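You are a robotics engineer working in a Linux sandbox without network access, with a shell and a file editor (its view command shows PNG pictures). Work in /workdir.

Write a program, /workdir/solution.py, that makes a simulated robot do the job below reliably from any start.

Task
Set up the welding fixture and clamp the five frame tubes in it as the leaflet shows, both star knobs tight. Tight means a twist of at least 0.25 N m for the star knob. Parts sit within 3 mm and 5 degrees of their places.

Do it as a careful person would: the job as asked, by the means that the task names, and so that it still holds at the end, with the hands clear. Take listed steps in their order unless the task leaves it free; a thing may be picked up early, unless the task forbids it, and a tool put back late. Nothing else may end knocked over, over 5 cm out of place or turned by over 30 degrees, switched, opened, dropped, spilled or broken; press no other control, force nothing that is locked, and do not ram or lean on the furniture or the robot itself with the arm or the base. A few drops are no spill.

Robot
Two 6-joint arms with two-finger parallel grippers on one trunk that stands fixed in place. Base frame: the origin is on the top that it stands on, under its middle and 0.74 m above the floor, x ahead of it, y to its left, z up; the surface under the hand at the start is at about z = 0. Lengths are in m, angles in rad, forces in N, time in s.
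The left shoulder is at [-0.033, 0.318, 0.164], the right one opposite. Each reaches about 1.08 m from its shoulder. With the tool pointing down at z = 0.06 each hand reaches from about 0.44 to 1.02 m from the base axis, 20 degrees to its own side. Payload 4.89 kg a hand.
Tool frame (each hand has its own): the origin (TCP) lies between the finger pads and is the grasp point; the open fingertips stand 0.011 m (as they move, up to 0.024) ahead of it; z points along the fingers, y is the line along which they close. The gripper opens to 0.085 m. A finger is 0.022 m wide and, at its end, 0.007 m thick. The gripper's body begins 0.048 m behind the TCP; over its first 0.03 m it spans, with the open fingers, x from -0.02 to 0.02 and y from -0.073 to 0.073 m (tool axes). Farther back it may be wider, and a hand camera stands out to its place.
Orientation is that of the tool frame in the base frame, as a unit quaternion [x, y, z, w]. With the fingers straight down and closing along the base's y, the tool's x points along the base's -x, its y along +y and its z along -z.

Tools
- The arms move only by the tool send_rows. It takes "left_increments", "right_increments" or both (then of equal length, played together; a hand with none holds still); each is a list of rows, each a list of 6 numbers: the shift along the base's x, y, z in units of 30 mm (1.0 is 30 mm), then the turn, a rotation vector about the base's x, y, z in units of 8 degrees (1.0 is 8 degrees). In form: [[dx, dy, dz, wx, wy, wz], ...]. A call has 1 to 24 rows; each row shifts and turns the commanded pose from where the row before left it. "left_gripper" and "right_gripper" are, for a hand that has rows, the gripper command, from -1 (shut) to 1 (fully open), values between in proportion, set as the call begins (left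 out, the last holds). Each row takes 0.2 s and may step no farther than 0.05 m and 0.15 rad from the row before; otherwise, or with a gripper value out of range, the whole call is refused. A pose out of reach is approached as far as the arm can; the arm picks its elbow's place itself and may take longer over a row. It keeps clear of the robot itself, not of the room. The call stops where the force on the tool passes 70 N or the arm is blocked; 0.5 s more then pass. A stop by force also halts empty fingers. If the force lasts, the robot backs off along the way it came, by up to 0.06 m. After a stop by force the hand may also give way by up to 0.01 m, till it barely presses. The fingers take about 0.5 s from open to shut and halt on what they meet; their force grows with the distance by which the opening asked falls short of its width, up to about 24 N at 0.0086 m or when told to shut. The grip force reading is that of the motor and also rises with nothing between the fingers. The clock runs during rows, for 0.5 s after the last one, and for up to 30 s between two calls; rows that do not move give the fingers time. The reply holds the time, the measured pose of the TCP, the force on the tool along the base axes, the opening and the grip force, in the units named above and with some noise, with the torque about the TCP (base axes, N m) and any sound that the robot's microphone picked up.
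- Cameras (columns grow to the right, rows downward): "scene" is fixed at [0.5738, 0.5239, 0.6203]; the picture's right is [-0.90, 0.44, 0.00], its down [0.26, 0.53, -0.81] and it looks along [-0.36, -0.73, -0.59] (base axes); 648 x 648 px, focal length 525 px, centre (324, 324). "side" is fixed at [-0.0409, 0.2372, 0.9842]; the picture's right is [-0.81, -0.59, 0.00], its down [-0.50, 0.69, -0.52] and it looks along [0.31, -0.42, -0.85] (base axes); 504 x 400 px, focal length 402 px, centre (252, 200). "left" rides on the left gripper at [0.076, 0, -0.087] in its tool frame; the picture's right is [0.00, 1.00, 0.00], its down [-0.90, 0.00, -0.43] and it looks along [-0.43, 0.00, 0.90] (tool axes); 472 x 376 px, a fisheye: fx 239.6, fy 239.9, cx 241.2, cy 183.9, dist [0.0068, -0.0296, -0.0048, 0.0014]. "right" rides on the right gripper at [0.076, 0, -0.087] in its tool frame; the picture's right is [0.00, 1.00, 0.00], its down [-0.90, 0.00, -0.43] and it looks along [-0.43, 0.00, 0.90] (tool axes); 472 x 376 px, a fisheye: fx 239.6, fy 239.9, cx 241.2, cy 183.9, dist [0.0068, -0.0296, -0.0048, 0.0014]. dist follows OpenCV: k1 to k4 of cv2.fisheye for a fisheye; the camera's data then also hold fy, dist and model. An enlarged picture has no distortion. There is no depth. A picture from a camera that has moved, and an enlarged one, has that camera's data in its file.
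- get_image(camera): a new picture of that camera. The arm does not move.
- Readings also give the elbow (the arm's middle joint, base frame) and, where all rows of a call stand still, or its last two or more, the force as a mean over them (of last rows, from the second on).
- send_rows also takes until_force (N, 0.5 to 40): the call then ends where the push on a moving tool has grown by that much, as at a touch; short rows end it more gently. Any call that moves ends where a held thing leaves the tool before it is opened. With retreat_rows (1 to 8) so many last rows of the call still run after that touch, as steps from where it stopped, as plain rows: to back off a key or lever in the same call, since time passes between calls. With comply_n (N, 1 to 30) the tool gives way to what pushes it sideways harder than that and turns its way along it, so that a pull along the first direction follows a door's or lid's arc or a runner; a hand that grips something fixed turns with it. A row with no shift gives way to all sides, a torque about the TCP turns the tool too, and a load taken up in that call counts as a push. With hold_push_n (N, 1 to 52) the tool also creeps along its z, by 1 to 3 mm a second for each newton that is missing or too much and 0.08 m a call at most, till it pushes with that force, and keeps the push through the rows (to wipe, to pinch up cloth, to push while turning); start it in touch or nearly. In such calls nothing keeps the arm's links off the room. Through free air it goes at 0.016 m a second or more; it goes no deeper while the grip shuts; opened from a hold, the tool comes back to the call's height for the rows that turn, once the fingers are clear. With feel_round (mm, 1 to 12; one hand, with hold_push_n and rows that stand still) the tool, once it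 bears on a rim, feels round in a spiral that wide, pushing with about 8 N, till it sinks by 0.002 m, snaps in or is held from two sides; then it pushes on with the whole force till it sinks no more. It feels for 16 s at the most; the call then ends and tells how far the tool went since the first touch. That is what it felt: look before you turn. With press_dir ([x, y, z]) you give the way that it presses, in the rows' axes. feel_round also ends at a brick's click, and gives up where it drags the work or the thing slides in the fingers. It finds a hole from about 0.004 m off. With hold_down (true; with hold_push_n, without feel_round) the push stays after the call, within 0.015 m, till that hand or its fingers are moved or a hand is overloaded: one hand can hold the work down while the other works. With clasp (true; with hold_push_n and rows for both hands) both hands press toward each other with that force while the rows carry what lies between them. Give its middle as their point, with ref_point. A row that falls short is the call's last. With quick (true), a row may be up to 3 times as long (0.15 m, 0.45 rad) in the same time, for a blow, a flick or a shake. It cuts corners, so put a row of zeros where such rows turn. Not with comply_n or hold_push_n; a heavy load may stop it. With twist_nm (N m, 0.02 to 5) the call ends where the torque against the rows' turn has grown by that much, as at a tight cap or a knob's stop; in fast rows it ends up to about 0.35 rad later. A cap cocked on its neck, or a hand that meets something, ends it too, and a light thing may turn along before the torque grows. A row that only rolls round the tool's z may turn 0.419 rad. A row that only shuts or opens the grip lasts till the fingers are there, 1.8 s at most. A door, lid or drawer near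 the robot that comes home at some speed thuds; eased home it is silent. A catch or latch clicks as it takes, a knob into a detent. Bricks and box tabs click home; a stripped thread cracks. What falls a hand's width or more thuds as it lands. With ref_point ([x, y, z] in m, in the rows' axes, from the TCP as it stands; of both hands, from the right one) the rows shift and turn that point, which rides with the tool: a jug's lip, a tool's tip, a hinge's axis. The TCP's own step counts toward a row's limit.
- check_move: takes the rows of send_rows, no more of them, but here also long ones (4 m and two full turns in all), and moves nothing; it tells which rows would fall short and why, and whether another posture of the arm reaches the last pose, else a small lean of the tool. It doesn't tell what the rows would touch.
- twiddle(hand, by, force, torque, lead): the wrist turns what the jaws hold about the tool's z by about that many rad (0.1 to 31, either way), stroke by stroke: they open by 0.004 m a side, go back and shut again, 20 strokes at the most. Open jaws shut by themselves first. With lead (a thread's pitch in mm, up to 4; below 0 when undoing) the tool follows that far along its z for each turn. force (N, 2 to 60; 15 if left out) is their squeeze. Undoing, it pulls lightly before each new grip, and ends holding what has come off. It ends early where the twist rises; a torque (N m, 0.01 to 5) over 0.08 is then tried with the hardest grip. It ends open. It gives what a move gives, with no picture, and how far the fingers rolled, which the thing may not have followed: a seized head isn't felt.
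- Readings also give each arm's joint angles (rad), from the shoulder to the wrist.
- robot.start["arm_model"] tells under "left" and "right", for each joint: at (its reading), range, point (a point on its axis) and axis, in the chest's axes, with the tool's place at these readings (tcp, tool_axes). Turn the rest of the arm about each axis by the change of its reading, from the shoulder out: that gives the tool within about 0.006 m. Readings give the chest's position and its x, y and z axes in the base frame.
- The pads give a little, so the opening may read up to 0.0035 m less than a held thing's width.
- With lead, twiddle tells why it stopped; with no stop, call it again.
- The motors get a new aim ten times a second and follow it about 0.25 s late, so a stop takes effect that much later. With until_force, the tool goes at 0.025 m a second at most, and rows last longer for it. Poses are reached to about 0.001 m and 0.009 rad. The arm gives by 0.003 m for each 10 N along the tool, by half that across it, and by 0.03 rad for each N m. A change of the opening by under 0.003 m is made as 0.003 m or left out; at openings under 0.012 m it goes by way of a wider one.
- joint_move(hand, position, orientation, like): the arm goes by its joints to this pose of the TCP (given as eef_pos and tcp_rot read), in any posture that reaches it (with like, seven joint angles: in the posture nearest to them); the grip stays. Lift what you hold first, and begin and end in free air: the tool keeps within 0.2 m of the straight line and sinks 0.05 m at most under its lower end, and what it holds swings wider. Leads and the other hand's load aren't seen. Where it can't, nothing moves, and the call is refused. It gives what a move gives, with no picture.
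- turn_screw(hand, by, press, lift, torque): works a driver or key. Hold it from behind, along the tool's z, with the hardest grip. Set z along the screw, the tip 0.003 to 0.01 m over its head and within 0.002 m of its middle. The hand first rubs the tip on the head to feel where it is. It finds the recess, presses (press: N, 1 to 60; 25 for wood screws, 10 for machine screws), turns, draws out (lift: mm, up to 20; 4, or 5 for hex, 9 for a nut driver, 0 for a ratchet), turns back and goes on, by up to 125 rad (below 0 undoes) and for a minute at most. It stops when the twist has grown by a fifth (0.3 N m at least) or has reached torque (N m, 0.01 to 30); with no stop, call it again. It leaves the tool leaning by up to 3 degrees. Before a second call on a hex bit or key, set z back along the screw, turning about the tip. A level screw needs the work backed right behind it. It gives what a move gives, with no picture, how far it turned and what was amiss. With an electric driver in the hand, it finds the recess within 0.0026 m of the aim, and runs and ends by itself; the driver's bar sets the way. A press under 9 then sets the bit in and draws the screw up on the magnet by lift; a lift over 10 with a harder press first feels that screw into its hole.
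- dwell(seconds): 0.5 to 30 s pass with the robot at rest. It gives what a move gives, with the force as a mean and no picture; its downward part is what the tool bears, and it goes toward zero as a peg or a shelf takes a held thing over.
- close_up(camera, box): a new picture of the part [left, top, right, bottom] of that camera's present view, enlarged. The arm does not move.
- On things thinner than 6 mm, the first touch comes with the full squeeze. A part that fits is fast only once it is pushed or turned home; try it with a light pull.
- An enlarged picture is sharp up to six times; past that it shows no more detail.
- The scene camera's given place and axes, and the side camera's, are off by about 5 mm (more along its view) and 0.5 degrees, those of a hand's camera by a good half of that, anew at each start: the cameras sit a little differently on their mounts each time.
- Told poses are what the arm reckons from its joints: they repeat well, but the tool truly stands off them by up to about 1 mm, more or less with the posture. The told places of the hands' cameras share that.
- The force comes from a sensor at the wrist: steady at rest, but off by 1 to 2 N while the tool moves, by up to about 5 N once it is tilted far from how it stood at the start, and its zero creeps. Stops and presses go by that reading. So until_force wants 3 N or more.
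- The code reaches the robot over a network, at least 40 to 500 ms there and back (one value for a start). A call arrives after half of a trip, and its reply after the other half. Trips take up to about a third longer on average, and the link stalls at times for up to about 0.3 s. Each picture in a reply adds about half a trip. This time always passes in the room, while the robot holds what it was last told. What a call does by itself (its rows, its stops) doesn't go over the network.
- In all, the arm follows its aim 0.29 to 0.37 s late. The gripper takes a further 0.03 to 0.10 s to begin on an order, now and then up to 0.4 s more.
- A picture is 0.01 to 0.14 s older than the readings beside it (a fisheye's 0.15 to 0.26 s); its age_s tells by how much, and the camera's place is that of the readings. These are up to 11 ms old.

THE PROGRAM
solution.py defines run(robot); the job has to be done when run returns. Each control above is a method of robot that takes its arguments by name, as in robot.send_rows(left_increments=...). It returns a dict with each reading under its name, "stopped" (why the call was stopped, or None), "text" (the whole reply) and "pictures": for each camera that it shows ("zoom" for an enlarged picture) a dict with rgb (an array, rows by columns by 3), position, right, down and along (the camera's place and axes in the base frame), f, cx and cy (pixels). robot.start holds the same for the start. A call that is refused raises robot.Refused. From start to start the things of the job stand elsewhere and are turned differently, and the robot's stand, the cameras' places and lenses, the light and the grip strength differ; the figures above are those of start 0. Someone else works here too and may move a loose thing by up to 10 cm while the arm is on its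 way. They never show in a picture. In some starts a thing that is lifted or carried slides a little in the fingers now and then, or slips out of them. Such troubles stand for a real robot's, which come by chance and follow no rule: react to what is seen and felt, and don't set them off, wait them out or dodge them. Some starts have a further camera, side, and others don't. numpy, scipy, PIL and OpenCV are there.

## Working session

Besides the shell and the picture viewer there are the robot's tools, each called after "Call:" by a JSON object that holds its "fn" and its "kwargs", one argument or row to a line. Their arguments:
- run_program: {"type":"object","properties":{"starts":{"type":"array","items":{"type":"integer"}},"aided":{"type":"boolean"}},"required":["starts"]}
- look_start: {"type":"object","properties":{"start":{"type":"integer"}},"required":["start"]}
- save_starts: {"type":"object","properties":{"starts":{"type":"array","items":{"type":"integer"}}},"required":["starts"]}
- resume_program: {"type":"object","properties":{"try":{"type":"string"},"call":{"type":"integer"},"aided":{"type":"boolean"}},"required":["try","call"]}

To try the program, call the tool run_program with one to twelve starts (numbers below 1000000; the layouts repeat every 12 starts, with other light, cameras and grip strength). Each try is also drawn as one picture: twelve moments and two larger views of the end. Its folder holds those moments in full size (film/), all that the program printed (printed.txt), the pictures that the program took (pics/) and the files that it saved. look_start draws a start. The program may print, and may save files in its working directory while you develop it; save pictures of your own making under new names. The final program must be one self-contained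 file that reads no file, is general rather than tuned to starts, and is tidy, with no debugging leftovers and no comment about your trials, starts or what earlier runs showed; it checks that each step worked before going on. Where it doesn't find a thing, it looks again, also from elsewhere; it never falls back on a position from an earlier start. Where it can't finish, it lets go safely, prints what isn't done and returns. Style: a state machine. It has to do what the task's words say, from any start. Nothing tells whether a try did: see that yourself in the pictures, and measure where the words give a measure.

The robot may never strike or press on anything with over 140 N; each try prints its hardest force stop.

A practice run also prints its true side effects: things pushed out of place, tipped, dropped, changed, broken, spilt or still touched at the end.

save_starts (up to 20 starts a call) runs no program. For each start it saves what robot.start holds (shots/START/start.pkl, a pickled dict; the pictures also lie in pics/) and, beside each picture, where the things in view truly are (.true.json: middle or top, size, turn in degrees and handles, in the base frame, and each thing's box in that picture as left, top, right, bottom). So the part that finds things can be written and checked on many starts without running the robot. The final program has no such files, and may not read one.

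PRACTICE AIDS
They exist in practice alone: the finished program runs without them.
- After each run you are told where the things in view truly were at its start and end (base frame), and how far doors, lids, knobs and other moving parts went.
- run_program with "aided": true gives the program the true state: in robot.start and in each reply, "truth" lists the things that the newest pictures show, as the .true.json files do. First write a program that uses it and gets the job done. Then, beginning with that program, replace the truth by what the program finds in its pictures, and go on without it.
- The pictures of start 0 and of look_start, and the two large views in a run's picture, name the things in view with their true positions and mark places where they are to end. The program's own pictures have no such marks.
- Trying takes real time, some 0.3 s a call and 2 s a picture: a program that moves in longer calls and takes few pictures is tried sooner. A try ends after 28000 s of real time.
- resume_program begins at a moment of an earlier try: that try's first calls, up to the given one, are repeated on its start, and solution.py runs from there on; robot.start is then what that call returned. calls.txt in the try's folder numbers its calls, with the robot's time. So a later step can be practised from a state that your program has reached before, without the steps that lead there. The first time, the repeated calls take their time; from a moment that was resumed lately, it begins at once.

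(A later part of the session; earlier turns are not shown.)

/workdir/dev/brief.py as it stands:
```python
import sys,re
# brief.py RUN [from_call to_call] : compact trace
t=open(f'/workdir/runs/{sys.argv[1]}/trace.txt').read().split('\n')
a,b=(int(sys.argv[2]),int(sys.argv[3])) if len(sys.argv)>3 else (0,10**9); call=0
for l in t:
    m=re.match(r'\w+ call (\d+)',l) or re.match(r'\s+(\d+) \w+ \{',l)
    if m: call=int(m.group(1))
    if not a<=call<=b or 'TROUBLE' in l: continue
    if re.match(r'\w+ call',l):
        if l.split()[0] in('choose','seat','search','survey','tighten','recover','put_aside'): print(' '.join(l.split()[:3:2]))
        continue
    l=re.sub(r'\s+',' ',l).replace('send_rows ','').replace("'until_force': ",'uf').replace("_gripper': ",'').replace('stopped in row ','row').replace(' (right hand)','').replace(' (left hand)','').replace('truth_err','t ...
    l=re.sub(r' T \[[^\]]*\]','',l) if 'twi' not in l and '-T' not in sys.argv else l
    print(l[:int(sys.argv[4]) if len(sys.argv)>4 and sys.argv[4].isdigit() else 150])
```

Call:
{"fn": "run_program", "kwargs": {
  "starts": [87,88,89,90,91,92],
  "aided": true
}}

```text
start 87: the program ran to its end; ended at 2560 s after 1036 calls; force stops 0; side effects: none; picture: runs/029_start87/film.png
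truly, at the start (base frame, m): corner block middle [0.377, 0.345, 0.022], turned -90.0 degrees; corner block middle [0.377, 0.24, 0.022], turned -90.0 degrees; corner block middle [0.558, 0.35, 0.02], turned 103.0 degrees; corner block middle [0.482, 0.24, 0.022], turned -90.0 degrees; stop pin middle [0.159, 0.115, 0.026], turned -102.0 degrees; stop pin middle [0.101, 0.195, 0.026], turned -49.0 degrees; stop pin middle [0.14, 0.252, 0.026], turned 74.0 degrees; stop pin middle [0.371, 0.421, 0.026], turned -128.0 degrees; long tube middle [0.226, 0.13, 0.013], turned -93.0 degrees; long tube middle [0.231, -0.214, 0.013], turned -96.0 degrees; short tube middle [0.211, -0.46, 0.013], turned -116.0 degrees; short tube middle [0.404, -0.349, 0.013], turned -98.0 degrees; short tube middle [0.406, -0.551, 0.013], turned 8.0 degrees; clamp bar middle [0.466, -0.398, 0.005], turned -90.0 degrees; thick washer middle [0.106, -0.148, 0.004], turned -152.0 degrees; clamp bar middle [0.583, -0.398, 0.005], turned -74.0 degrees
truly, at the end (base frame, m): corner block middle [0.33, -0.19, 0.044], turned 180.0 degrees; corner block middle [0.48, 0.11, 0.044], turned 0.0 degrees; corner block middle [0.48, -0.19, 0.044], turned -90.0 degrees; corner block middle [0.33, 0.11, 0.044], turned 90.0 degrees; stop pin middle [0.405, -0.065, 0.052], turned -129.0 degrees; stop pin middle [0.405, 0.085, 0.052], turned -66.0 degrees; stop pin middle [0.405, -0.015, 0.052], turned 43.0 degrees; stop pin middle [0.405, -0.165, 0.052], turned 143.0 degrees; long tube middle [0.33, -0.04, 0.053], turned -90.0 degrees; long tube middle [0.481, -0.039, 0.053], turned -90.0 degrees; short tube middle [0.405, -0.039, 0.053], turned -180.0 degrees; short tube middle [0.406, 0.109, 0.053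], turned 0.0 degrees; short tube middle [0.406, -0.19, 0.053], turned 180.0 degrees; clamp bar middle [0.404, 0.034, 0.07], turned 0.0 degrees; thick washer middle [0.406, -0.115, 0.079], turned 163.0 degrees; clamp bar middle [0.404, -0.115, 0.07], turned 0.0 degrees
inspect: the corner block does not show as it did
inspect: the corner block does not show as it did
grasp: the fingers met something 18 mm above the long tube
DROP short tube at [-0.12 -0.25  0.06] call 626
carry: dropped
DROP thick washer at [-0.02  0.19  0.07] call 777
carry: dropped
grasp: the fingers met something 6 mm above the thick washer
DROP thick washer at [-0.01  0.14  0.06] call 839
carry: dropped
approach: the thick washer does not show where it should be
approach: the thick washer does not show where it should be
The fixture is set up and both knobs are tight.
real 1630s cpu 163s troubles 10 mem 260

start 88: the program ran to its end; ended at 2503 s after 1065 calls; force stops 0; side effects: none; picture: runs/029_start88/film.png
truly, at the start (base frame, m): corner block middle [0.259, -0.079, 0.021], turned -77.0 degrees; corner block middle [0.377, -0.26, 0.022], turned -90.0 degrees; corner block middle [0.482, -0.155, 0.022], turned -90.0 degrees; corner block middle [0.627, -0.16, 0.019], turned 106.0 degrees; stop pin middle [0.364, -0.061, 0.026], turned -138.0 degrees; stop pin middle [0.104, -0.077, 0.026], turned 34.0 degrees; stop pin middle [0.45, -0.031, 0.026], turned 72.0 degrees; stop pin middle [0.056, -0.212, 0.026], turned -88.0 degrees; long tube middle [0.219, -0.374, 0.013], turned -95.0 degrees; long tube middle [0.231, -0.722, 0.013], turned -90.0 degrees; short tube middle [0.058, -0.779, 0.013], turned -88.0 degrees; short tube middle [0.106, -0.578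, 0.013], turned -135.0 degrees; short tube middle [0.38, -0.858, 0.013], turned -82.0 degrees; clamp bar middle [0.455, -0.905, 0.005], turned -86.0 degrees; thick washer middle [0.315, -1.093, 0.004], turned 112.0 degrees; clamp bar middle [0.627, -0.937, 0.005], turned -49.0 degrees
truly, at the end (base frame, m): corner block middle [0.48, -0.69, 0.044], turned -90.0 degrees; corner block middle [0.48, -0.39, 0.044], turned 0.0 degrees; corner block middle [0.33, -0.69, 0.044], turned -180.0 degrees; corner block middle [0.33, -0.39, 0.044], turned 90.0 degrees; stop pin middle [0.405, -0.515, 0.052], turned 165.0 degrees; stop pin middle [0.405, -0.415, 0.052], turned -71.0 degrees; stop pin middle [0.405, -0.565, 0.052], turned 20.0 degrees; stop pin middle [0.405, -0.665, 0.052], turned 112.0 degrees; long tube middle [0.33, -0.539, 0.053], turned 90.0 degrees; long tube middle [0.481, -0.539, 0.053], turned -90.0 degrees; short tube middle [0.406, -0.389, 0.053], turned 0.0 degrees; short tube middle [0.406, -0.539, 0.053], turned 0.0 degrees; short tube middle [0.405, -0.691, 0.053], turned 0.0 degrees; clamp bar middle [0.406, -0.615, 0.07], turned 0.0 degrees; thick washer middle [0.406, -0.615, 0.079], turned 150.0 degrees; clamp bar middle [0.406, -0.464, 0.07], turned 0.0 degrees
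DROP corner block at [ 0.08 -0.15  0.08] call 148
carry: dropped
grasp: the fingers met something 4 mm above the corner block
DROP corner block at [-0.11 -0.43  0.11] call 203
carry: dropped
DROP corner block at [-0.05  0.15  0.06] call 304
carry: dropped
DROP corner block at [-0.07  0.17  0.05] call 333
carry: dropped
DROP long tube at [-0.03 -0.11  0.08] call 440
carry: dropped
inspect: the stop pin does not show as it did
DROP stop pin at [ 0.   -0.03  0.07] call 640
carry: dropped
DROP star knob at [-0.08 -0.25  0.08] call 923
carry: dropped
lift: the star knob is not in the fingers
The fixture is set up and both knobs are tight.
real 1716s cpu 230s troubles 10 mem 248

start 89: the program ran to its end; ended at 3402 s after 1487 calls; force stops 0; side effects: none; picture: runs/029_start89/film.png
truly, at the start (base frame, m): corner block middle [0.617, 0.251, 0.019], turned -126.0 degrees; corner block middle [0.377, 0.14, 0.022], turned -90.0 degrees; corner block middle [0.482, 0.245, 0.022], turned -90.0 degrees; corner block middle [0.623, 0.144, 0.019], turned 168.0 degrees; stop pin middle [0.464, 0.072, 0.026], turned -40.0 degrees; stop pin middle [0.172, 0.036, 0.026], turned 84.0 degrees; stop pin middle [0.112, -0.119, 0.026], turned -140.0 degrees; stop pin middle [0.402, 0.27, 0.03], turned 101.0 degrees; long tube middle [0.227, 0.059, 0.013], turned -90.0 degrees; long tube middle [0.24, -0.309, 0.013], turned -91.0 degrees; short tube middle [0.308, -0.476, 0.013], turned -98.0 degrees; short tube middle [0.106, -0.291, 0.013], turned 110.0 degrees; short tube middle [0.212, -0.663, 0.013], turned -4.0 degrees; clamp bar middle [0.441, -0.421, 0.005], turned -13.0 degrees; thick washer middle [0.174, -0.498, 0.004], turned -35.0 degrees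; clamp bar middle [0.622, -0.535, 0.005], turned 153.0 degrees
truly, at the end (base frame, m): corner block middle [0.33, -0.29, 0.044], turned -180.0 degrees; corner block middle [0.48, -0.29, 0.044], turned -90.0 degrees; corner block middle [0.48, 0.01, 0.044], turned 0.0 degrees; corner block middle [0.33, 0.01, 0.044], turned 90.0 degrees; stop pin middle [0.405, -0.015, 0.052], turned -60.0 degrees; stop pin middle [0.405, -0.265, 0.052], turned 133.0 degrees; stop pin middle [0.405, -0.165, 0.052], turned 161.0 degrees; stop pin middle [0.405, -0.115, 0.052], turned 64.0 degrees; long tube middle [0.481, -0.139, 0.053], turned -90.0 degrees; long tube middle [0.329, -0.141, 0.053], turned -90.0 degrees; short tube middle [0.406, 0.011, 0.053], turned 0.0 degrees; short tube middle [0.404, -0.14, 0.053], turned -180.0 degrees; short tube middle [0.404, -0.291, 0.053], turned 0.0 degrees; clamp bar middle [0.406, -0.065, 0.07], turned -180.0 degrees; thick washer middle [0.406, -0.215, 0.079], turned -111.0 degrees; clamp bar middle [0.405, -0.215, 0.07], turned 180.0 degrees
inspect: the corner block does not show as it did
DROP corner block at [-0.07  0.16  0.05] call 135
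carry: dropped
choose: no hand can get hold of the corner block
choose: no hand can get hold of the corner block
DROP corner block at [0.08 0.23 0.05] call 236
carry: dropped
DROP corner block at [-0.22  0.14  0.09] call 368
carry: dropped
carry: the left arm did not get where it was sent (it fell short)
carry: the left arm did not get where it was sent (it fell short)
seat: the corner block met something 26 mm too early
DROP corner block at [-0.26  0.22  0.07] call 415
carry: dropped
DROP corner block at [0.09 0.15 0.12] call 450
carry: dropped
inspect: the corner block does not show as it did
DROP corner block at [0.08 0.15 0.05] call 596
carry: dropped
DROP corner block at [0.08 0.15 0.05] call 631
carry: dropped
lift: the long tube is not in the fingers
carry: the left arm did not get where it was sent (stopped in row 21 (left hand): the held thing left the tool; the commanded pose is now the measured one)
inspect: the short tube does not show as it did
seat: the clamp bar stopped 4 mm above its place
seat: the clamp bar stopped 4 mm above its place
The fixture is set up and both knobs are tight.
real 2432s cpu 347s troubles 24 mem 261

start 90: the program ran to its end; ended at 2020 s after 903 calls; force stops 0; side effects: none; picture: runs/029_start90/film.png
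truly, at the start (base frame, m): corner block middle [0.377, -0.055, 0.022], turned -90.0 degrees; corner block middle [0.068, -0.159, 0.019], turned -46.0 degrees; corner block middle [0.56, -0.014, 0.019], turned 118.0 degrees; corner block middle [0.482, -0.16, 0.022], turned -90.0 degrees; stop pin middle [0.342, 0.039, 0.026], turned -118.0 degrees; stop pin middle [0.186, -0.031, 0.026], turned 106.0 degrees; stop pin middle [0.6, -0.149, 0.026], turned 3.0 degrees; stop pin middle [0.141, -0.293, 0.026], turned 169.0 degrees; long tube middle [0.231, -0.258, 0.013], turned -90.0 degrees; long tube middle [0.084, -0.64, 0.013], turned -112.0 degrees; short tube middle [0.215, -0.505, 0.013], turned 74.0 degrees; short tube middle [0.328, -0.854, 0.013], turned 10.0 degrees; short tube middle [0.511, -0.783, 0.013], turned 88.0 degrees; clamp bar middle [0.452, -0.734, 0.005], turned -97.0 degrees; thick washer middle [0.235, -0.641, 0.004], turned 7.0 degrees; clamp bar middle [0.622, -0.849, 0.005], turned 101.0 degrees
truly, at the end (base frame, m): corner block middle [0.48, -0.59, 0.044], turned -90.0 degrees; corner block middle [0.33, -0.29, 0.044], turned 90.0 degrees; corner block middle [0.33, -0.59, 0.044], turned -180.0 degrees; corner block middle [0.48, -0.29, 0.044], turned 0.0 degrees; stop pin middle [0.405, -0.315, 0.052], turned -121.0 degrees; stop pin middle [0.405, -0.415, 0.052], turned 43.0 degrees; stop pin middle [0.405, -0.465, 0.052], turned -75.0 degrees; stop pin middle [0.405, -0.565, 0.052], turned -169.0 degrees; long tube middle [0.481, -0.44, 0.053], turned -90.0 degrees; long tube middle [0.329, -0.439, 0.053], turned -90.0 degrees; short tube middle [0.404, -0.441, 0.053], turned -180.0 degrees; short tube middle [0.406,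 -0.289, 0.053], turned 0.0 degrees; short tube middle [0.404, -0.591, 0.053], turned -180.0 degrees; clamp bar middle [0.405, -0.516, 0.07], turned 0.0 degrees; thick washer middle [0.405, -0.515, 0.079], turned 34.0 degrees; clamp bar middle [0.404, -0.366, 0.07], turned 180.0 degrees
DROP corner block at [ 0.08 -0.15  0.07] call 150
carry: dropped
DROP corner block at [0.05 0.25 0.05] call 215
carry: dropped
DROP corner block at [-0.08 -0.15  0.05] call 249
carry: dropped
inspect: the stop pin does not show as it did
DROP stop pin at [ 0.   -0.13  0.09] call 627
carry: dropped
DROP short tube at [-0.15 -0.17  0.06] call 669
carry: dropped
The fixture is set up and both knobs are tight.
real 1378s cpu 107s troubles 6 mem 251

start 91: the program ran to its end; ended at 5287 s after 2120 calls; force stops 0; side effects: none; picture: runs/029_start91/film.png
truly, at the start (base frame, m): corner block middle [0.377, -0.155, 0.022], turned -90.0 degrees; corner block middle [0.59, -0.206, 0.019], turned -109.0 degrees; corner block middle [0.506, -0.06, 0.019], turned -139.0 degrees; corner block middle [0.482, -0.26, 0.022], turned -90.0 degrees; stop pin middle [0.176, -0.127, 0.026], turned 173.0 degrees; stop pin middle [0.344, -0.322, 0.026], turned -16.0 degrees; stop pin middle [0.173, -0.568, 0.026], turned 136.0 degrees; stop pin middle [0.155, -0.496, 0.026], turned 161.0 degrees; long tube middle [0.224, -0.315, 0.013], turned -89.0 degrees; long tube middle [0.135, -0.799, 0.013], turned 9.0 degrees; short tube middle [0.476, -1.057, 0.013], turned 13.0 degrees; short tube middle [0.376, -0.813, 0.013], turned -37.0 degrees; short tube middle [0.335, -0.967, 0.013], turned 171.0 degrees; clamp bar middle [0.46, -0.88, 0.005], turned -90.0 degrees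; thick washer middle [0.222, -0.874, 0.004], turned 66.0 degrees; clamp bar middle [0.593, -0.915, 0.005], turned -71.0 degrees
truly, at the end (base frame, m): corner block middle [0.48, -0.69, 0.044], turned -90.0 degrees; corner block middle [0.33, -0.39, 0.044], turned 90.0 degrees; corner block middle [0.48, -0.39, 0.044], turned 0.0 degrees; corner block middle [0.33, -0.69, 0.044], turned 180.0 degrees; stop pin middle [0.405, -0.515, 0.052], turned 89.0 degrees; stop pin middle [0.405, -0.565, 0.052], turned 20.0 degrees; stop pin middle [0.405, -0.665, 0.052], turned 95.0 degrees; long tube middle [0.33, -0.539, 0.053], turned 90.0 degrees; long tube middle [0.481, -0.54, 0.053], turned 90.0 degrees; short tube middle [0.406, -0.54, 0.053], turned 0.0 degrees; short tube middle [0.406, -0.69, 0.053], turned 0.0 degrees; short tube middle [0.406, -0.389, 0.053], turned -180.0 degrees; clamp bar middle [0.405, -0.614, 0.07], turned 0.0 degrees; thick washer middle [0.405, -0.464, 0.079], turned 111.0 degrees; clamp bar middle [0.405, -0.464, 0.07], turned 0.0 degrees; thick washer middle [0.405, -0.615, 0.079], turned 1.0 degrees
DROP corner block at [0.08 0.18 0.05] call 111
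carry: dropped
DROP corner block at [ 0.08 -0.15  0.07] call 142
carry: dropped
DROP corner block at [0.03 0.27 0.05] call 207
carry: dropped
DROP long tube at [ 0.08 -0.    0.1 ] call 349
carry: dropped
The stop pin has slid in the fingers.
DROP clamp bar at [0.01 0.07 0.09] call 737
carry: dropped
choose: no hand can get hold of the clamp bar
choose: no hand can get hold of the clamp bar
choose: no hand can get hold of the clamp bar
grasp: the fingers shut to 0 mm on the clamp bar
choose: no hand can get hold of the clamp bar
choose: no hand can get hold of the clamp bar
choose: no hand can get hold of the clamp bar
choose: no hand can get hold of the clamp bar
choose: no hand can get hold of the clamp bar
choose: no hand can get hold of the clamp bar
choose: no hand can get hold of the clamp bar
grasp: the fingers shut to 10 mm on the clamp bar
inspect: the clamp bar does not show as it did
choose: no hand can get hold of the clamp bar
choose: no hand can get hold of the clamp bar
choose: no hand can get hold of the clamp bar
choose: no hand can get hold of the clamp bar
choose: no hand can get hold of the clamp bar
choose: no hand can get hold of the clamp bar
choose: no hand can get hold of the clamp bar
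choose: no hand can get hold of the clamp bar
choose: no hand can get hold of the clamp bar
choose: no hand can get hold of the clamp bar
choose: no hand can get hold of the clamp bar
DROP stop pin at [-0.   -0.03  0.06] call 1580
carry: dropped
choose: no hand can get hold of the clamp bar
choose: no hand can get hold of the clamp bar
grasp: the fingers shut to 0 mm on the clamp bar
choose: no hand can get hold of the clamp bar
choose: no hand can get hold of the clamp bar
grasp: the fingers shut to 0 mm on the clamp bar
inspect: the clamp bar does not show as it did
The fixture is set up and both knobs are tight.
real 4673s cpu 1564s troubles 37 mem 330

start 92: the program ran to its end; ended at 3410 s after 1501 calls; force stops 0; side effects: none; picture: runs/029_start92/film.png
truly, at the start (base frame, m): corner block middle [0.377, -0.055, 0.022], turned -90.0 degrees; corner block middle [0.377, -0.16, 0.022], turned -90.0 degrees; corner block middle [0.594, -0.159, 0.019], turned -131.0 degrees; corner block middle [0.482, -0.16, 0.022], turned -90.0 degrees; stop pin middle [0.143, -0.049, 0.026], turned -5.0 degrees; stop pin middle [0.488, -0.227, 0.026], turned -83.0 degrees; stop pin middle [0.326, 0.04, 0.026], turned 112.0 degrees; stop pin middle [0.579, 0.006, 0.012], turned -86.0 degrees; long tube middle [0.233, -0.234, 0.013], turned -88.0 degrees; long tube middle [0.234, -0.609, 0.013], turned -89.0 degrees; short tube middle [0.353, -0.748, 0.013], turned -72.0 degrees; short tube middle [0.141, -0.576, 0.013], turned 41.0 degrees; short tube middle [0.138, -0.761, 0.013], turned 0.0 degrees; clamp bar middle [0.515, -0.774, 0.005], turned -79.0 degrees; thick washer middle [0.072, -0.662, 0.004], turned -151.0 degrees; clamp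 bar middle [0.639, -0.798, 0.005], turned 69.0 degrees
truly, at the end (base frame, m): corner block middle [0.33, -0.59, 0.044], turned -180.0 degrees; corner block middle [0.48, -0.59, 0.044], turned -90.0 degrees; corner block middle [0.48, -0.29, 0.044], turned 0.0 degrees; corner block middle [0.33, -0.29, 0.044], turned 90.0 degrees; stop pin middle [0.405, -0.415, 0.052], turned -94.0 degrees; stop pin middle [0.405, -0.315, 0.052], turned -96.0 degrees; stop pin middle [0.405, -0.465, 0.052], turned -101.0 degrees; stop pin middle [0.405, -0.565, 0.052], turned 39.0 degrees; long tube middle [0.481, -0.44, 0.053], turned -90.0 degrees; long tube middle [0.329, -0.44, 0.053], turned -90.0 degrees; short tube middle [0.404, -0.591, 0.053], turned 0.0 degrees; short tube middle [0.406, -0.44, 0.053], turned 180.0 degrees; short tube middle [0.406, -0.289, 0.053], turned -180.0 degrees; clamp bar middle [0.404, -0.366, 0.07], turned 0.0 degrees; thick washer middle [0.36, -0.501, 0.044], turned -78.0 degrees; clamp bar middle [0.406, -0.516, 0.07], turned 0.0 degrees
inspect: the corner block does not show as it did
lift: the corner block is not in the fingers
lift: the corner block is not in the fingers
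tamp: the corner block stands 2 mm too high
DROP corner block at [0.08 0.15 0.05] call 275
carry: dropped
DROP stop pin at [ 0.   -0.03  0.07] call 618
carry: dropped
carry: the right arm did not get where it was sent (stopped in row 9 (right hand): the held thing left the tool; the commanded pose is now the measured one)
DROP stop pin at [ 0.01 -0.13  0.08] call 807
carry: dropped
DROP stop pin at [-0.08 -0.31  0.06] call 859
carry: dropped
The stop pin has slid in the fingers.
DROP clamp bar at [ 0.01 -0.08  0.13] call 1011
carry: dropped
DROP thick washer at [-0.02 -0.02  0.07] call 1063
carry: dropped
approach: the thick washer does not show where it should be
grasp: the fingers shut to 0 mm on the thick washer
approach: the thick washer does not show where it should be
approach: the thick washer does not show where it should be
The thick washer has slid in the fingers.
No thick washer is known.
No thick washer is known.
No thick washer is known.
No thick washer is known.
Not done: step 8, thick washer 2 of 2; step 9, star knob 1 of 2; step 9, star knob 2 of 2
real 2319s cpu 370s troubles 16 mem 313
```

```bash
cd /workdir; for s in 87 88 89 90 91 92; do echo == $s; grep -h "pressed" runs/029_start$s/trace.txt | awk '{printf "%s %s %s %s t%s | ", $2,$3,$4,$5,$7} END {print ""}'; grep -h "depth" runs/029_start$s/trace.txt | awk '{printf "%s %s | ", $4,$5} END {print ""}'; grep -h calibrated runs/029_start$s/trace.txt; done
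```

```text
== 87
right corner block 0.5 t0 | right corner block 0.6 t0 | right corner block 0.5 t0 | right corner block 0.3 t0 | left corner block 1.5 t0 | left corner block 1.3 t0 | left corner block 1.2 t0 | left corner block 1.3 t0 | left long tube 1.3 t0 | left long tube 1.2 t0 | right long tube 0.2 t0 | right long tube 0.3 t0 | right short tube 0.3 t0 | right short tube 0.4 t0 | right short tube 0.3 t0 | right short tube 0.7 t0 | right stop pin 0.3 t0 | right stop pin 0.3 t0 | right stop pin 0.5 t0 | left stop pin 1.2 t0 | left short tube 1.1 t0 | left short tube 1.2 t0 | 
block -0.6 | block 0.1 | block -0.7 | block 0.3 | tube 0.9 | tube 0.3 | tube -0.0 | tube 0.2 | pin -0.2 | pin 0.1 | pin -0.0 | pin 1.3 | tube 1.9 | bar 0.3 | bar 0.1 | washer -0.2 | washer -0.9 | 
   calibrated 1.00 [ 0.4047 -0.0408  0.04  ]
   calibrated 1.00 [ 0.4047 -0.0388  0.039 ]
== 88
right corner block 1.4 t0 | right corner block 1.5 t0 | right corner block 1.2 t0 | right corner block 1.3 t0 | right corner block 1.3 t0 | right corner block 1.3 t0 | right corner block 1.6 t15 | right corner block 1.5 t15 | right long tube 1.3 t0 | right long tube 1.3 t0 | right long tube 1.4 t0 | right long tube 1.4 t15 | right short tube 1.2 t15 | right short tube 1.4 t0 | right short tube 1.6 t0 | right short tube 1.5 t15 | right stop pin 1.4 t0 | right stop pin 1.4 t0 | right stop pin 1.5 t0 | right stop pin 1.4 t0 | right short tube 1.5 t0 | right short tube 1.4 t0 | 
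block 2.7 | block 0.3 | block 0.5 | block 0.5 | tube 1.6 | tube -1.4 | tube 1.5 | tube 1.5 | pin 1.3 | pin 0.2 | pin 1.3 | pin 1.4 | tube 1.4 | bar 1.5 | bar 1.4 | washer 1.4 | washer 1.4 | 
   calibrated 1.00 [ 0.4058 -0.5395  0.0386]
   calibrated 0.99 [ 0.4048 -0.5411  0.0387]
== 89
left corner block 1.3 t0 | left corner block 1.5 t0 | left corner block 1.5 t0 | left corner block 1.5 t0 | right corner block 0.0 t0 | right corner block 0.2 t0 | left corner block 1.3 t0 | left corner block 1.0 t0 | right long tube 0.2 t0 | right long tube 0.3 t0 | left long tube 1.4 t0 | left long tube 1.5 t0 | right short tube 0.2 t0 | right short tube 0.3 t0 | left short tube 1.5 t0 | left short tube 1.1 t0 | left stop pin 1.1 t0 | left stop pin 1.3 t0 | right stop pin 0.3 t0 | right stop pin 0.3 t0 | left short tube 1.2 t0 | left short tube 1.4 t0 | 
block 0.5 | block 0.7 | block 0.3 | block 0.2 | tube 0.0 | tube 0.2 | tube -0.1 | tube 0.3 | pin -3.6 | pin 0.5 | pin -0.1 | pin -0.3 | tube 0.4 | bar 3.7 | bar 3.6 | bar -0.3 | bar 0.3 | washer 0.5 | washer -0.1 | 
   calibrated 1.00 [ 0.4052 -0.1406  0.0399]
   calibrated 1.00 [ 0.4049 -0.1403  0.0397]
== 90
left corner block 1.8 t0 | left corner block 1.5 t0 | right corner block -0.0 t0 | right corner block 0.1 t0 | right corner block -0.3 t0 | right corner block 0.1 t15 | right corner block 0.1 t15 | right corner block 0.1 t0 | right long tube 0.2 t0 | right long tube 0.2 t0 | right long tube 0.2 t15 | right long tube 0.0 t15 | right short tube -0.1 t0 | right short tube 0.2 t0 | right short tube 0.1 t0 | right short tube 0.2 t0 | right stop pin -0.1 t0 | right stop pin 0.2 t0 | right stop pin -0.1 t0 | right stop pin 0.1 t0 | right short tube 0.0 t0 | right short tube 0.1 t15 | 
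block 0.2 | block -0.2 | block -0.1 | block 0.2 | tube -0.4 | tube -0.4 | tube -0.8 | tube -0.6 | pin -0.6 | pin -0.6 | pin -0.2 | tube -0.1 | bar -0.3 | bar -0.8 | washer -0.7 | washer -0.3 | 
   calibrated 1.00 [ 0.4052 -0.4405  0.0404]
   calibrated 1.00 [ 0.4042 -0.4392  0.0384]
== 91
right corner block 0.2 t0 | right corner block 0.6 t0 | right corner block 0.2 t0 | right corner block 0.4 t0 | right corner block 0.4 t0 | right corner block 0.4 t0 | right corner block 0.4 t15 | right corner block 0.2 t15 | right long tube 0.3 t0 | right long tube 0.2 t0 | right long tube 0.4 t15 | right long tube 0.4 t0 | right short tube 0.4 t0 | right short tube 0.6 t0 | right short tube 0.3 t0 | right short tube 0.5 t15 | right stop pin 0.6 t0 | right stop pin 0.4 t0 | right stop pin 0.6 t0 | right stop pin 0.5 t0 | right short tube 0.5 t0 | right short tube 0.4 t0 | right stop pin 0.4 t0 | right stop pin 0.4 t0 | right stop pin 0.3 t0 | right stop pin 0.4 t0 | right stop pin 0.4 t0 | 
block -0.7 | block 0.2 | block -0.7 | block 0.7 | tube 0.1 | tube 0.2 | tube 0.1 | tube -0.2 | pin -0.0 | pin 0.3 | pin 0.3 | pin -2.7 | tube -0.3 | bar -0.1 | pin -0.0 | pin -0.1 | pin -0.2 | pin -0.1 | bar -0.0 | washer -0.3 | washer -0.1 | 
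   calibrated 1.00 [ 0.4049 -0.5393  0.04  ]
   calibrated 0.99 [ 0.4062 -0.54    0.0376]
== 92
right corner block 1.1 t0 | right corner block 1.0 t0 | left corner block 2.2 t0 | left corner block 2.3 t0 | left corner block 2.1 t0 | left corner block 2.4 t0 | left corner block 2.1 t0 | left corner block 2.2 t0 | right corner block 0.8 t0 | right corner block 0.8 t15 | right corner block 0.7 t15 | right corner block 0.8 t0 | right corner block 0.9 t0 | right corner block 0.9 t0 | right long tube 0.7 t0 | right long tube 0.9 t0 | right long tube 0.8 t15 | right long tube 0.8 t15 | right short tube 1.1 t0 | right short tube 0.9 t0 | right short tube 0.9 t0 | right short tube 0.9 t0 | right stop pin 0.9 t0 | right stop pin 0.7 t0 | right stop pin 0.7 t0 | right stop pin 1.0 t0 | right short tube 0.4 t15 | right short tube 1.1 t0 | 
block 0.2 | block 0.7 | block 0.5 | block 0.3 | block 0.0 | tube 1.1 | tube 0.6 | tube 0.9 | tube 0.6 | pin 0.6 | pin 0.8 | pin -0.1 | pin 2.1 | tube 0.4 | bar 0.8 | bar 1.0 | washer -2.0 | 
   calibrated 1.00 [ 0.4043 -0.4404  0.0393]
   calibrated 1.00 [ 0.4049 -0.4391  0.0376]
```

```bash
cd /workdir; python dev/brief.py 029_start92 1060 1510 220 | head -170
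```

```text
 1060 {uf5} [.071 -0.6628 .0279] F [-1.5 0.8 -0.8] w .0504 
 1061 {right-1.0} [.071 -0.6629 .028] F [-0.9 1.7 2.7] w .0276 
 1062 {uf25} [.0714 -0.662 .0927] F [-0.9 0.5 -1.2] w .0276 
 >> DROP thick washer [0.3877 -0.4636 0.1057]
 1064 {right-.08} [0.3876 -0.4636 0.1297] F [-0.3 0.6 -1.4] w .0393 
 1065 {right-1.0} [0.3876 -0.4636 0.1297] F [-0.2 0.5 -1.3] w .0 
 >> carry: dropped
recover 1065
 1067 {right-0.72} [0.3876 -0.4636 0.1297] F [-0.2 0.5 -1.3] w .012 
 1068 {uf25} [0.3874 -0.4637 0.1497] F [-1.2 1.1 -1.5] w .012 
search 1069
 1070 {right1.0} [0.3875 -0.4638 0.1496] F [-1.2 1.5 -1.7] w .0852 
 stock v155-158 5s gone []
 found thick washer 0.59 [0.323 -0.273 .076] up [-0. 1. -.01] 
choose 1082
 plan left thick washer [0.323 -0.273 .076] -> step 8, thick washer 1 of 2 cost 8.7 tilt 31/60
 1085 {left0.18} [0.4879 0.6049 0.3924] F [0.5 1.2 0.6] w .0504 
 approach v159 thick washer score .00/0.59 at [0.323 -0.272 .076] 
 >> approach: the thick washer does not show where it should be
recover 1090
 1093 {uf25} [0.3412 -0.2765 0.1389] F [1.1 1.6 -0.4] w .0504 
search 1093
 1094 {left1.0} [0.3411 -0.2764 0.1388] F [1.2 1.6 -0.1] w .0852 
 stock v160-163 5s gone []
survey 1106
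 stock v164-181 29s gone []
 found thick washer 0.46 [0.159 -0.346 .012] up [-.04 -.04 1.] 
 known [(sher, np.float64(0.67)), (knob, np.float64(0.65)), (knob, np.float64(0.5)), (sher, np.float64(0.46))]
choose 1164
 plan left thick washer [0.159 -0.346 .012] -> step 8, thick washer 2 of 2 cost 6.9 tilt 33/30
 inspect v182 thick washer score 0.88/0.46 at [0.162 -0.349 .012] 
 plan left thick washer [0.162 -0.349 .012] -> step 8, thick washer 2 of 2 cost 6.6 tilt 33/30
 1171 {left0.18} [0.2462 -0.3135 0.1139] F [1.2 1.1 0.2] w .0504 
 approach v183 thick washer score 0.33/0.46 at [0.16 -0.349 .012] 
 1176 {uf6} [0.167 -0.3471 .0643] F [0.9 1.5 0.1] w .0504 
 1177 {uf5} [0.167 -0.3473 .0366] F [1.3 1.6 0.3] w .0504 
 1178 {left-1.0} [0.1671 -0.3473 .0366] F [1.5 1.8 0.3] w .0 
 >> grasp: the fingers shut to 0 mm on the thick washer
recover 1178
 1181 {left-0.72} [0.1661 -0.3477 .0365] F [1.5 1.8 0.3] w .012 
 1182 {uf25} [0.1664 -0.3476 .0857] F [1.2 1.7 -0.2] w .012 
search 1182
 1183 {left1.0} [0.1664 -0.3475 .0855] F [0.9 1.3 -0.1] w .0852 
 stock v184-187 5s gone []
 found thick washer 0.70 [0.161 -0.347 .012] up [.02 .03 1.] 
choose 1198
 plan right thick washer [0.161 -0.347 .012] -> step 8, thick washer 2 of 2 cost 8.1 tilt 43/45
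 1199 {right0.18} [0.2498 -0.3107 0.2062] F [-0.2 1. -1.3] w .0504 
 approach v188 thick washer score .07/0.70 at [0.161 -0.347 .012] 
 >> approach: the thick washer does not show where it should be
recover 1202
search 1204
 1205 {right1.0} [0.1698 -0.3396 .0997] F [0.4 2.1 -1.8] w .0852 
 stock v189-192 5s gone []
 found thick washer 0.38 [0.261 -0.189 .032] up [.01 1. .06] 
choose 1217
 plan left thick washer [0.261 -0.189 .032] -> step 8, thick washer 1 of 2 cost 8.0 tilt 41/45
 1220 {left0.18} [0.4878 0.6049 0.3923] F [0.8 0.6 0.8] w .0504 
 approach v193 thick washer score .00/0.38 at [0.261 -0.19 .032] 
 >> approach: the thick washer does not show where it should be
recover 1224
 1227 {uf25} [0.2825 -0.1854 0.1153] F [1.4 1.5 -0.1] w .0504 
search 1227
 1228 {left1.0} [0.2825 -0.1854 0.1151] F [1.3 1.6 -0.1] w .0852 
 stock v194-197 5s gone []
survey 1240
 stock v198-215 28s gone []
 known [(sher, np.float64(0.67)), (knob, np.float64(0.65)), (knob, np.float64(0.5))]
choose 1297
 plan left thick washer [0.16 -0.348 .004] -> step 8, thick washer 1 of 2 cost 8.4 tilt 45/45
 inspect v216 thick washer score 0.96/0.67 at [0.16 -0.349 .004] 
 plan left thick washer [0.16 -0.349 .004] -> step 8, thick washer 1 of 2 cost 8.2 tilt 45/45
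 1305 {left0.18} [0.2479 -0.3191 0.105] F [1.2 1.3 0.4] w .0504 
 approach v217 thick washer score 0.96/0.67 at [0.159 -0.349 .004] 
 1310 {uf6} [0.1684 -0.3421 .0546] F [0.3 1.3 1.3] w .0504 
 1311 {uf5} [0.168 -0.3416 .0264] F [0.8 1.3 0.6] w .0504 
 1312 {left-1.0} [0.1681 -0.3415 .0264] F [0.5 1.1 1.] w .0273 
 1313 {uf25} [0.1681 -0.3413 .0914] F [0.7 1.2 -0.4] w .0273 
 held v218 SLID [-4.2 -0. 5.7] turn 0 -> 
 >> The thick washer has slid in the fingers.
seat 1317
 1318 {uf10} [0.4081 -0.5018 0.1448] F [-0.6 0.3 0.1] w .0273 
 1319 {uf8} [0.4082 -0.5018 0.136] F [-0.2 1. 1.1] w .0273 
 1320 {uf8} [0.4083 -0.5022 0.1039] F [0. 0.5 0.8] w .0273 
 depth left thick washer -2.0
 1321 {left0.16} [0.4083 -0.5022 0.1039] F [-0.1 0.7 0.9] w .0501 
 1322 {uf15} [0.4084 -0.5023 0.1399] F [-0.5 1. 0.5] w .0501 
choose 1322
 1323 {left1.0} [0.4084 -0.5023 0.1398] F [-0.6 0.8 0.6] w .0849 
 verify v219 thick washer score 0.85/.00 at [0.405 -0.514 .077] 
choose 1326
 >> No thick washer is known.
survey 1326
 stock v220-237 29s gone []
 known [(knob, np.float64(0.65)), (knob, np.float64(0.5))]
choose 1382
 >> No thick washer is known.
survey 1382
 stock v238-255 30s gone []
 known [(knob, np.float64(0.65)), (knob, np.float64(0.5))]
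choose 1439
 >> No thick washer is known.
survey 1439
 stock v256-273 29s gone []
 known [(knob, np.float64(0.65)), (knob, np.float64(0.5))]
choose 1499
 >> No thick washer is known.
 >> Not done: step 8, thick washer 2 of 2; step 9, star knob 1 of 2; step 9, star knob 2 of 2
 >> real 2319s cpu 370s troubles 16 mem 313
```

View /workdir/runs/029_start92/film.png

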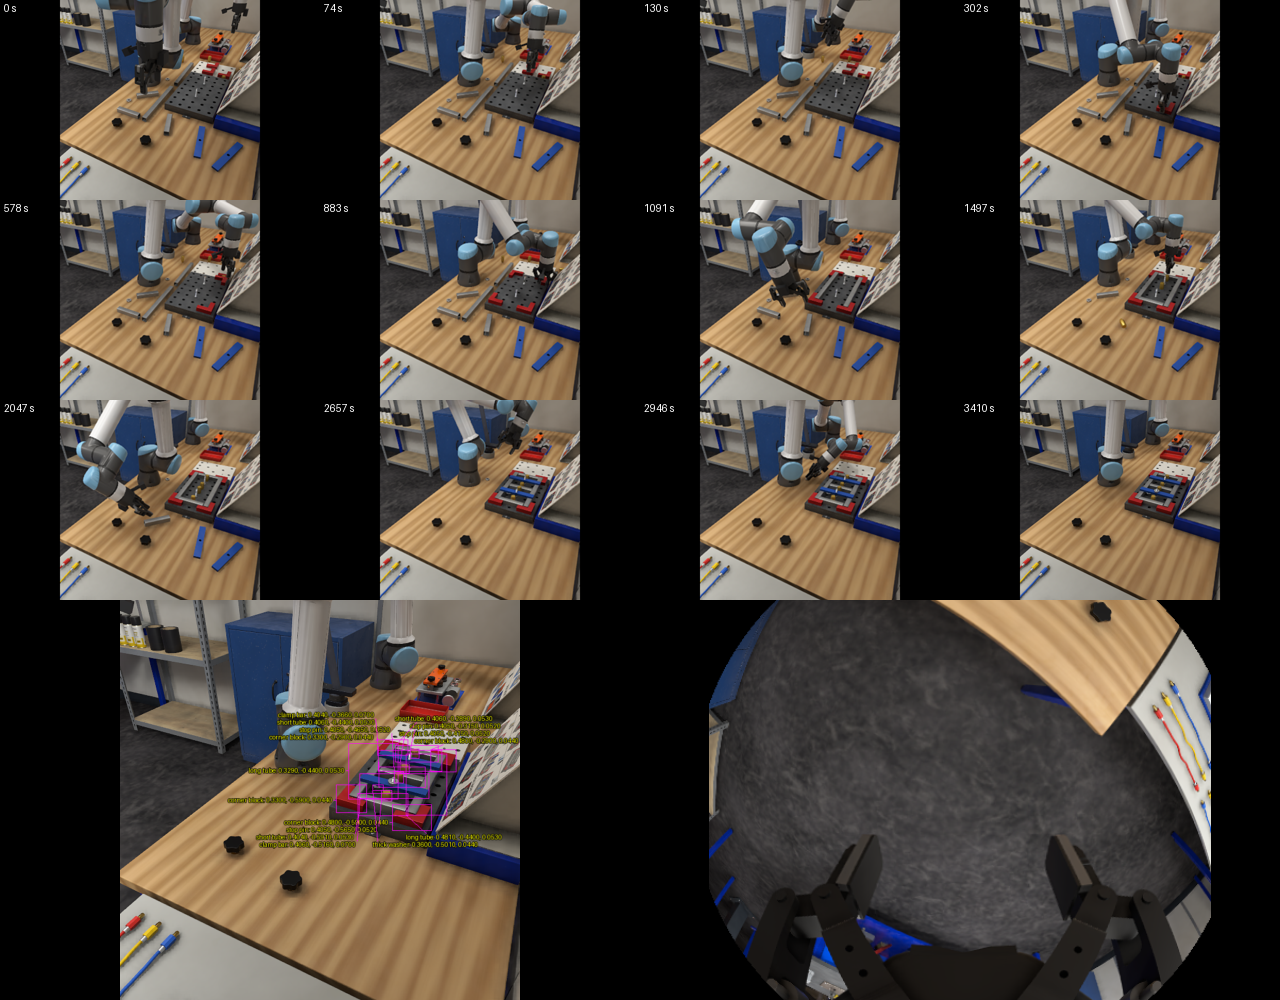

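```bash
cd /workdir; cat dev/sv.py | head -40; cat dev/t_knob.py; cat dev/t_cal3.py; cat dev/lib.py
```

```text
exec(open('/workdir/dev/t_drop.py').read().split("if __name__")[0])
# sv.py RUN size cols view...
run=sys.argv[1]; size=int(sys.argv[2]); ims=[]
F=pickle.load(open(f'/workdir/runs/{run}/fits.pkl','rb'))
for n in map(int,sys.argv[4:]):
    w,(v,),d=load(run,[n]); im=v.rgb.copy()
    if d['held']: draw_part(im,v,BYNAME[d['held'][0]],v.tool@d['held'][1],(255,0,0))
    for m,k,p in F:
        if m==n: draw_part(im,v,BYNAME[k],p,(0,255,0))
    im=cv2.resize(im,(size,size),interpolation=cv2.INTER_AREA); cv2.putText(im,f"{n} {d['state']}",(4,14),0,0.5,(255,255,0),1); ims.append(im)
save('/workdir/v/fits.png',ims,int(sys.argv[3]))
exec(open('/workdir/dev/t_drop.py').read().split("if __name__")[0])
# t_knob.py kind RUN:v0:v1 ... : search, then plan
kind=[k for k in KINDS if sys.argv[1] in k.name][0]; ims=[]
for a in sys.argv[2:]:
    run,n0,n1=a.split(':'); w,V,d=load(run,range(int(n0),int(n1)+1)); w.choose_parking()
    for h in w.hands: h.plate=w.plate
    if d['lost']: spot=d['lost'][1][:2]; chart=Chart(spot-.2-kind.size,spot+.2+kind.size,w.plate)
    else:
        c=apply(w.plate,[(x,y,0) for x in BENCH[0] for y in BENCH[1]]); chart=Chart(c.min(0)[:2],c.max(0)[:2],w.plate)
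    places=[p for p in leaflet_places() if p.kind is kind and not any(q.kind is kind and length(q.pose[:3,3]-apply(w.plate,p.pose[:3,3]))<.005 for q in w.parts)]
    n=kind.count-sum(p.kind is kind for p in w.parts); t=time.time()
    guesses=[w.plate@p.pose@y for p in places for y in ways_on(kind)]
    ps=find_parts(kind,n,V,chart,w.plate,w.things(),guesses,[],SURE); print(a,f'{time.time()-t:.0f}s',[(round(p.score,2),np.round(p.middle-w.plate[:3,3],3),np.round(p.pose[:3,2],2)) for p in ps])
    for p in ps[:1]:
        ims+=[crop(v,kind,p.pose,200,Solids(w.things())) for v in (showing(V,kind,p.pose)*4)[:4]]
        w.parts.append(p); t=time.time(); pl=Planner(w); plan=pl.best([p],places,w.hands)
        if plan: print(f'    {time.time()-t:.0f}s plan',plan.hand.name,'width',plan.width,'open',round(plan.pick.opening,3),f'cost {plan.cost:.1f} pick {plan.pick.cost:.1f} tilt {np.degrees(angle(plan.pick.pose[:3,2],-Z)):.0f}','->',plan.place.label if plan.place else np.round(plan.target[2,:3],2))
        else: tg=pl.tug(p); print(f'    {time.time()-t:.0f}s no plan; tug',tg and tg.way)
if ims: save('/workdir/v/fits.png',ims,4)
exec(open('/workdir/dev/t_cal.py').read().split("if __name__=='__main__':\n  run")[0])
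rng=np.random.default_rng(0); R=[]
for run in sys.argv[1:]:
    try: w,cams,V,first,last=cal_views(run)
    except FileNotFoundError: continue
    true=w.plate.copy()
    for name in HANDS:
        for extra in (0,0.008):
            w.plate=shifted(turn_about(first[name][:3,3],Z*extra*rng.uniform(-3,3))@first[name],extra*unit(rng.normal(size=3)*(1,1,0))); s0=length(difference(true,w.plate)[0])
            plate,share=calibrate(cams[name],V[name],w.plate,Solids(w.furniture())); d=difference(true,plate)
            e=difference(last[name]['error'],cams[name].error) if name in last else np.zeros((2,3))
            R.append((s0*1000,length(d[0])*1000,share,length(e[0])*1000))
            if share<.97 or R[-1][3]>.3: print(run,name,extra,np.round(R[-1],2),flush=True)
R=np.array(R); print(len(R),'max',R.max(0).round(2),'min',R.min(0).round(2))
import pickle,glob,json,sys,time
exec(''.join(open(f).read() for f in sorted(glob.glob('/workdir/src/*.py'))))
np.set_printoptions(precision=4,suppress=True,linewidth=200)
YC=[-.34,-.44,-.09,-.04,-.54,-.14,-.44,-.54,-.44,-.54,-.44,-.04]
def start(s): return pickle.load(open(f'/workdir/shots/{s}/start.pkl','rb'))
def workplace(s):
    class R: start=globals()['start'](s%12)
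    w=Workplace(R); w.plate=frame((.405,YC[s%12],.04)); return w
class NoCam: error=np.eye(4); name='fixed'
def fixed_view(p): return View(p,NoCam,np.eye(4),np.zeros((1,4)),[])
def draw_prisms(im,view,prisms,col=(0,255,0),sc=1):
    for p in prisms:
        a,b=p.ring(-p.half[2]),p.ring(p.half[2])
        segs=[(a[i-1],a[i]) for i in range(len(a))]+[(b[i-1],b[i]) for i in range(len(a))]+[(a[i],b[i]) for i in range(0,len(a),max(1,len(a)//4))]
        for u,v in segs:
            P=np.linspace(u,v,12); ok=apply(inverse(view.pose),P)[:,2]>0.03
            if ok.sum()>1:
                uv=view.project(P[ok])*sc-0.5
                cv2.polylines(im,[np.int32(np.clip(uv,-1e4,1e4)*16)],False,col,1,cv2.LINE_AA,4)
def save(path,ims,cols):
    h=max(i.shape[0] for i in ims); w=max(i.shape[1] for i in ims)
    M=np.zeros((h*((len(ims)+cols-1)//cols),w*cols,3),np.uint8)
    for j,i in enumerate(ims):
        if i.ndim==2: i=np.dstack([i]*3)
        M[(j//cols)*h:(j//cols)*h+i.shape[0],(j%cols)*w:(j%cols)*w+i.shape[1]]=np.clip(i,0,255)
    cv2.imwrite(path,M[:,:,::-1])
def undump(d,cams):
    R=d['told']
    p=dict(rgb=d['rgb'],position=R[:3,3],right=R[:3,0],down=R[:3,1],along=R[:3,2],f=d['f'],cx=d['c'][0],cy=d['c'][1])
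    v=View(p,cams[d['name']],d['tool'],np.zeros((1,4)),[Prism(*a) for a in d['arms']]); v.balls=d['balls']; return v
def load_survey(path):
    s=int(path.rstrip('/').split('start')[1]); D=pickle.load(open(path+'/survey.pkl','rb')); w=workplace(s)
    cams={h.name:h.camera for h in w.hands}
    for n,c in cams.items(): c.error=D['error'][n]
    w.plate=D['plate']
    return w,{k:[undump(d,cams) for d in v] for k,v in D['cal'].items()},[undump(d,cams) for d in D['survey']],[undump(d,cams) for d in D['search']]
def truth(s):
    out=[]
    for f in sorted(glob.glob(f'/workdir/shots/{s%12}/pics/*.true.json')):
        for t in json.load(open(f))['things']:
            if not any(t['name']==o['name'] and length(np.subtract(t['centre'],o['centre']))<0.005 for o in out): out.append(t)
    return out
def draw_part(im,v,kind,pose,col=(0,255,0),S=Solids([]),sc=1,off=(0,0)):
    pts,nor=visible_outline(v,kind,pose,S)
    for q in (v.project(apply(pose,pts))-PIXEL_MIDDLE+0.5-off)*sc: cv2.circle(im,(int(q[0]),int(q[1])),1 if sc>1 else 0,col,-1)
def crop(v,kind,pose,size=240,S=Solids([]),layer=None):
    m=apply(pose,kind.middle); c=v.project(m); r=int(min(kind.size,0.08)*1.5*v.scale(m))+4
    o=np.int32(c)-r; src=v.rgb if layer is None else np.uint8(np.dstack([layer*255]*3))
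    big=cv2.copyMakeBorder(src,1000,1000,1000,1000,cv2.BORDER_CONSTANT)[o[1]+1000:o[1]+1000+2*r,o[0]+1000:o[0]+1000+2*r]
    if big.shape[0]!=2*r or big.shape[1]!=2*r: return np.zeros((size,size,3),np.uint8)
    im=cv2.resize(big,(size,size),interpolation=cv2.INTER_CUBIC); draw_part(im,v,kind,pose,(0,255,0),S,size/(2*r),o); return im
BYNAME={k.name:k for k in KINDS}
```

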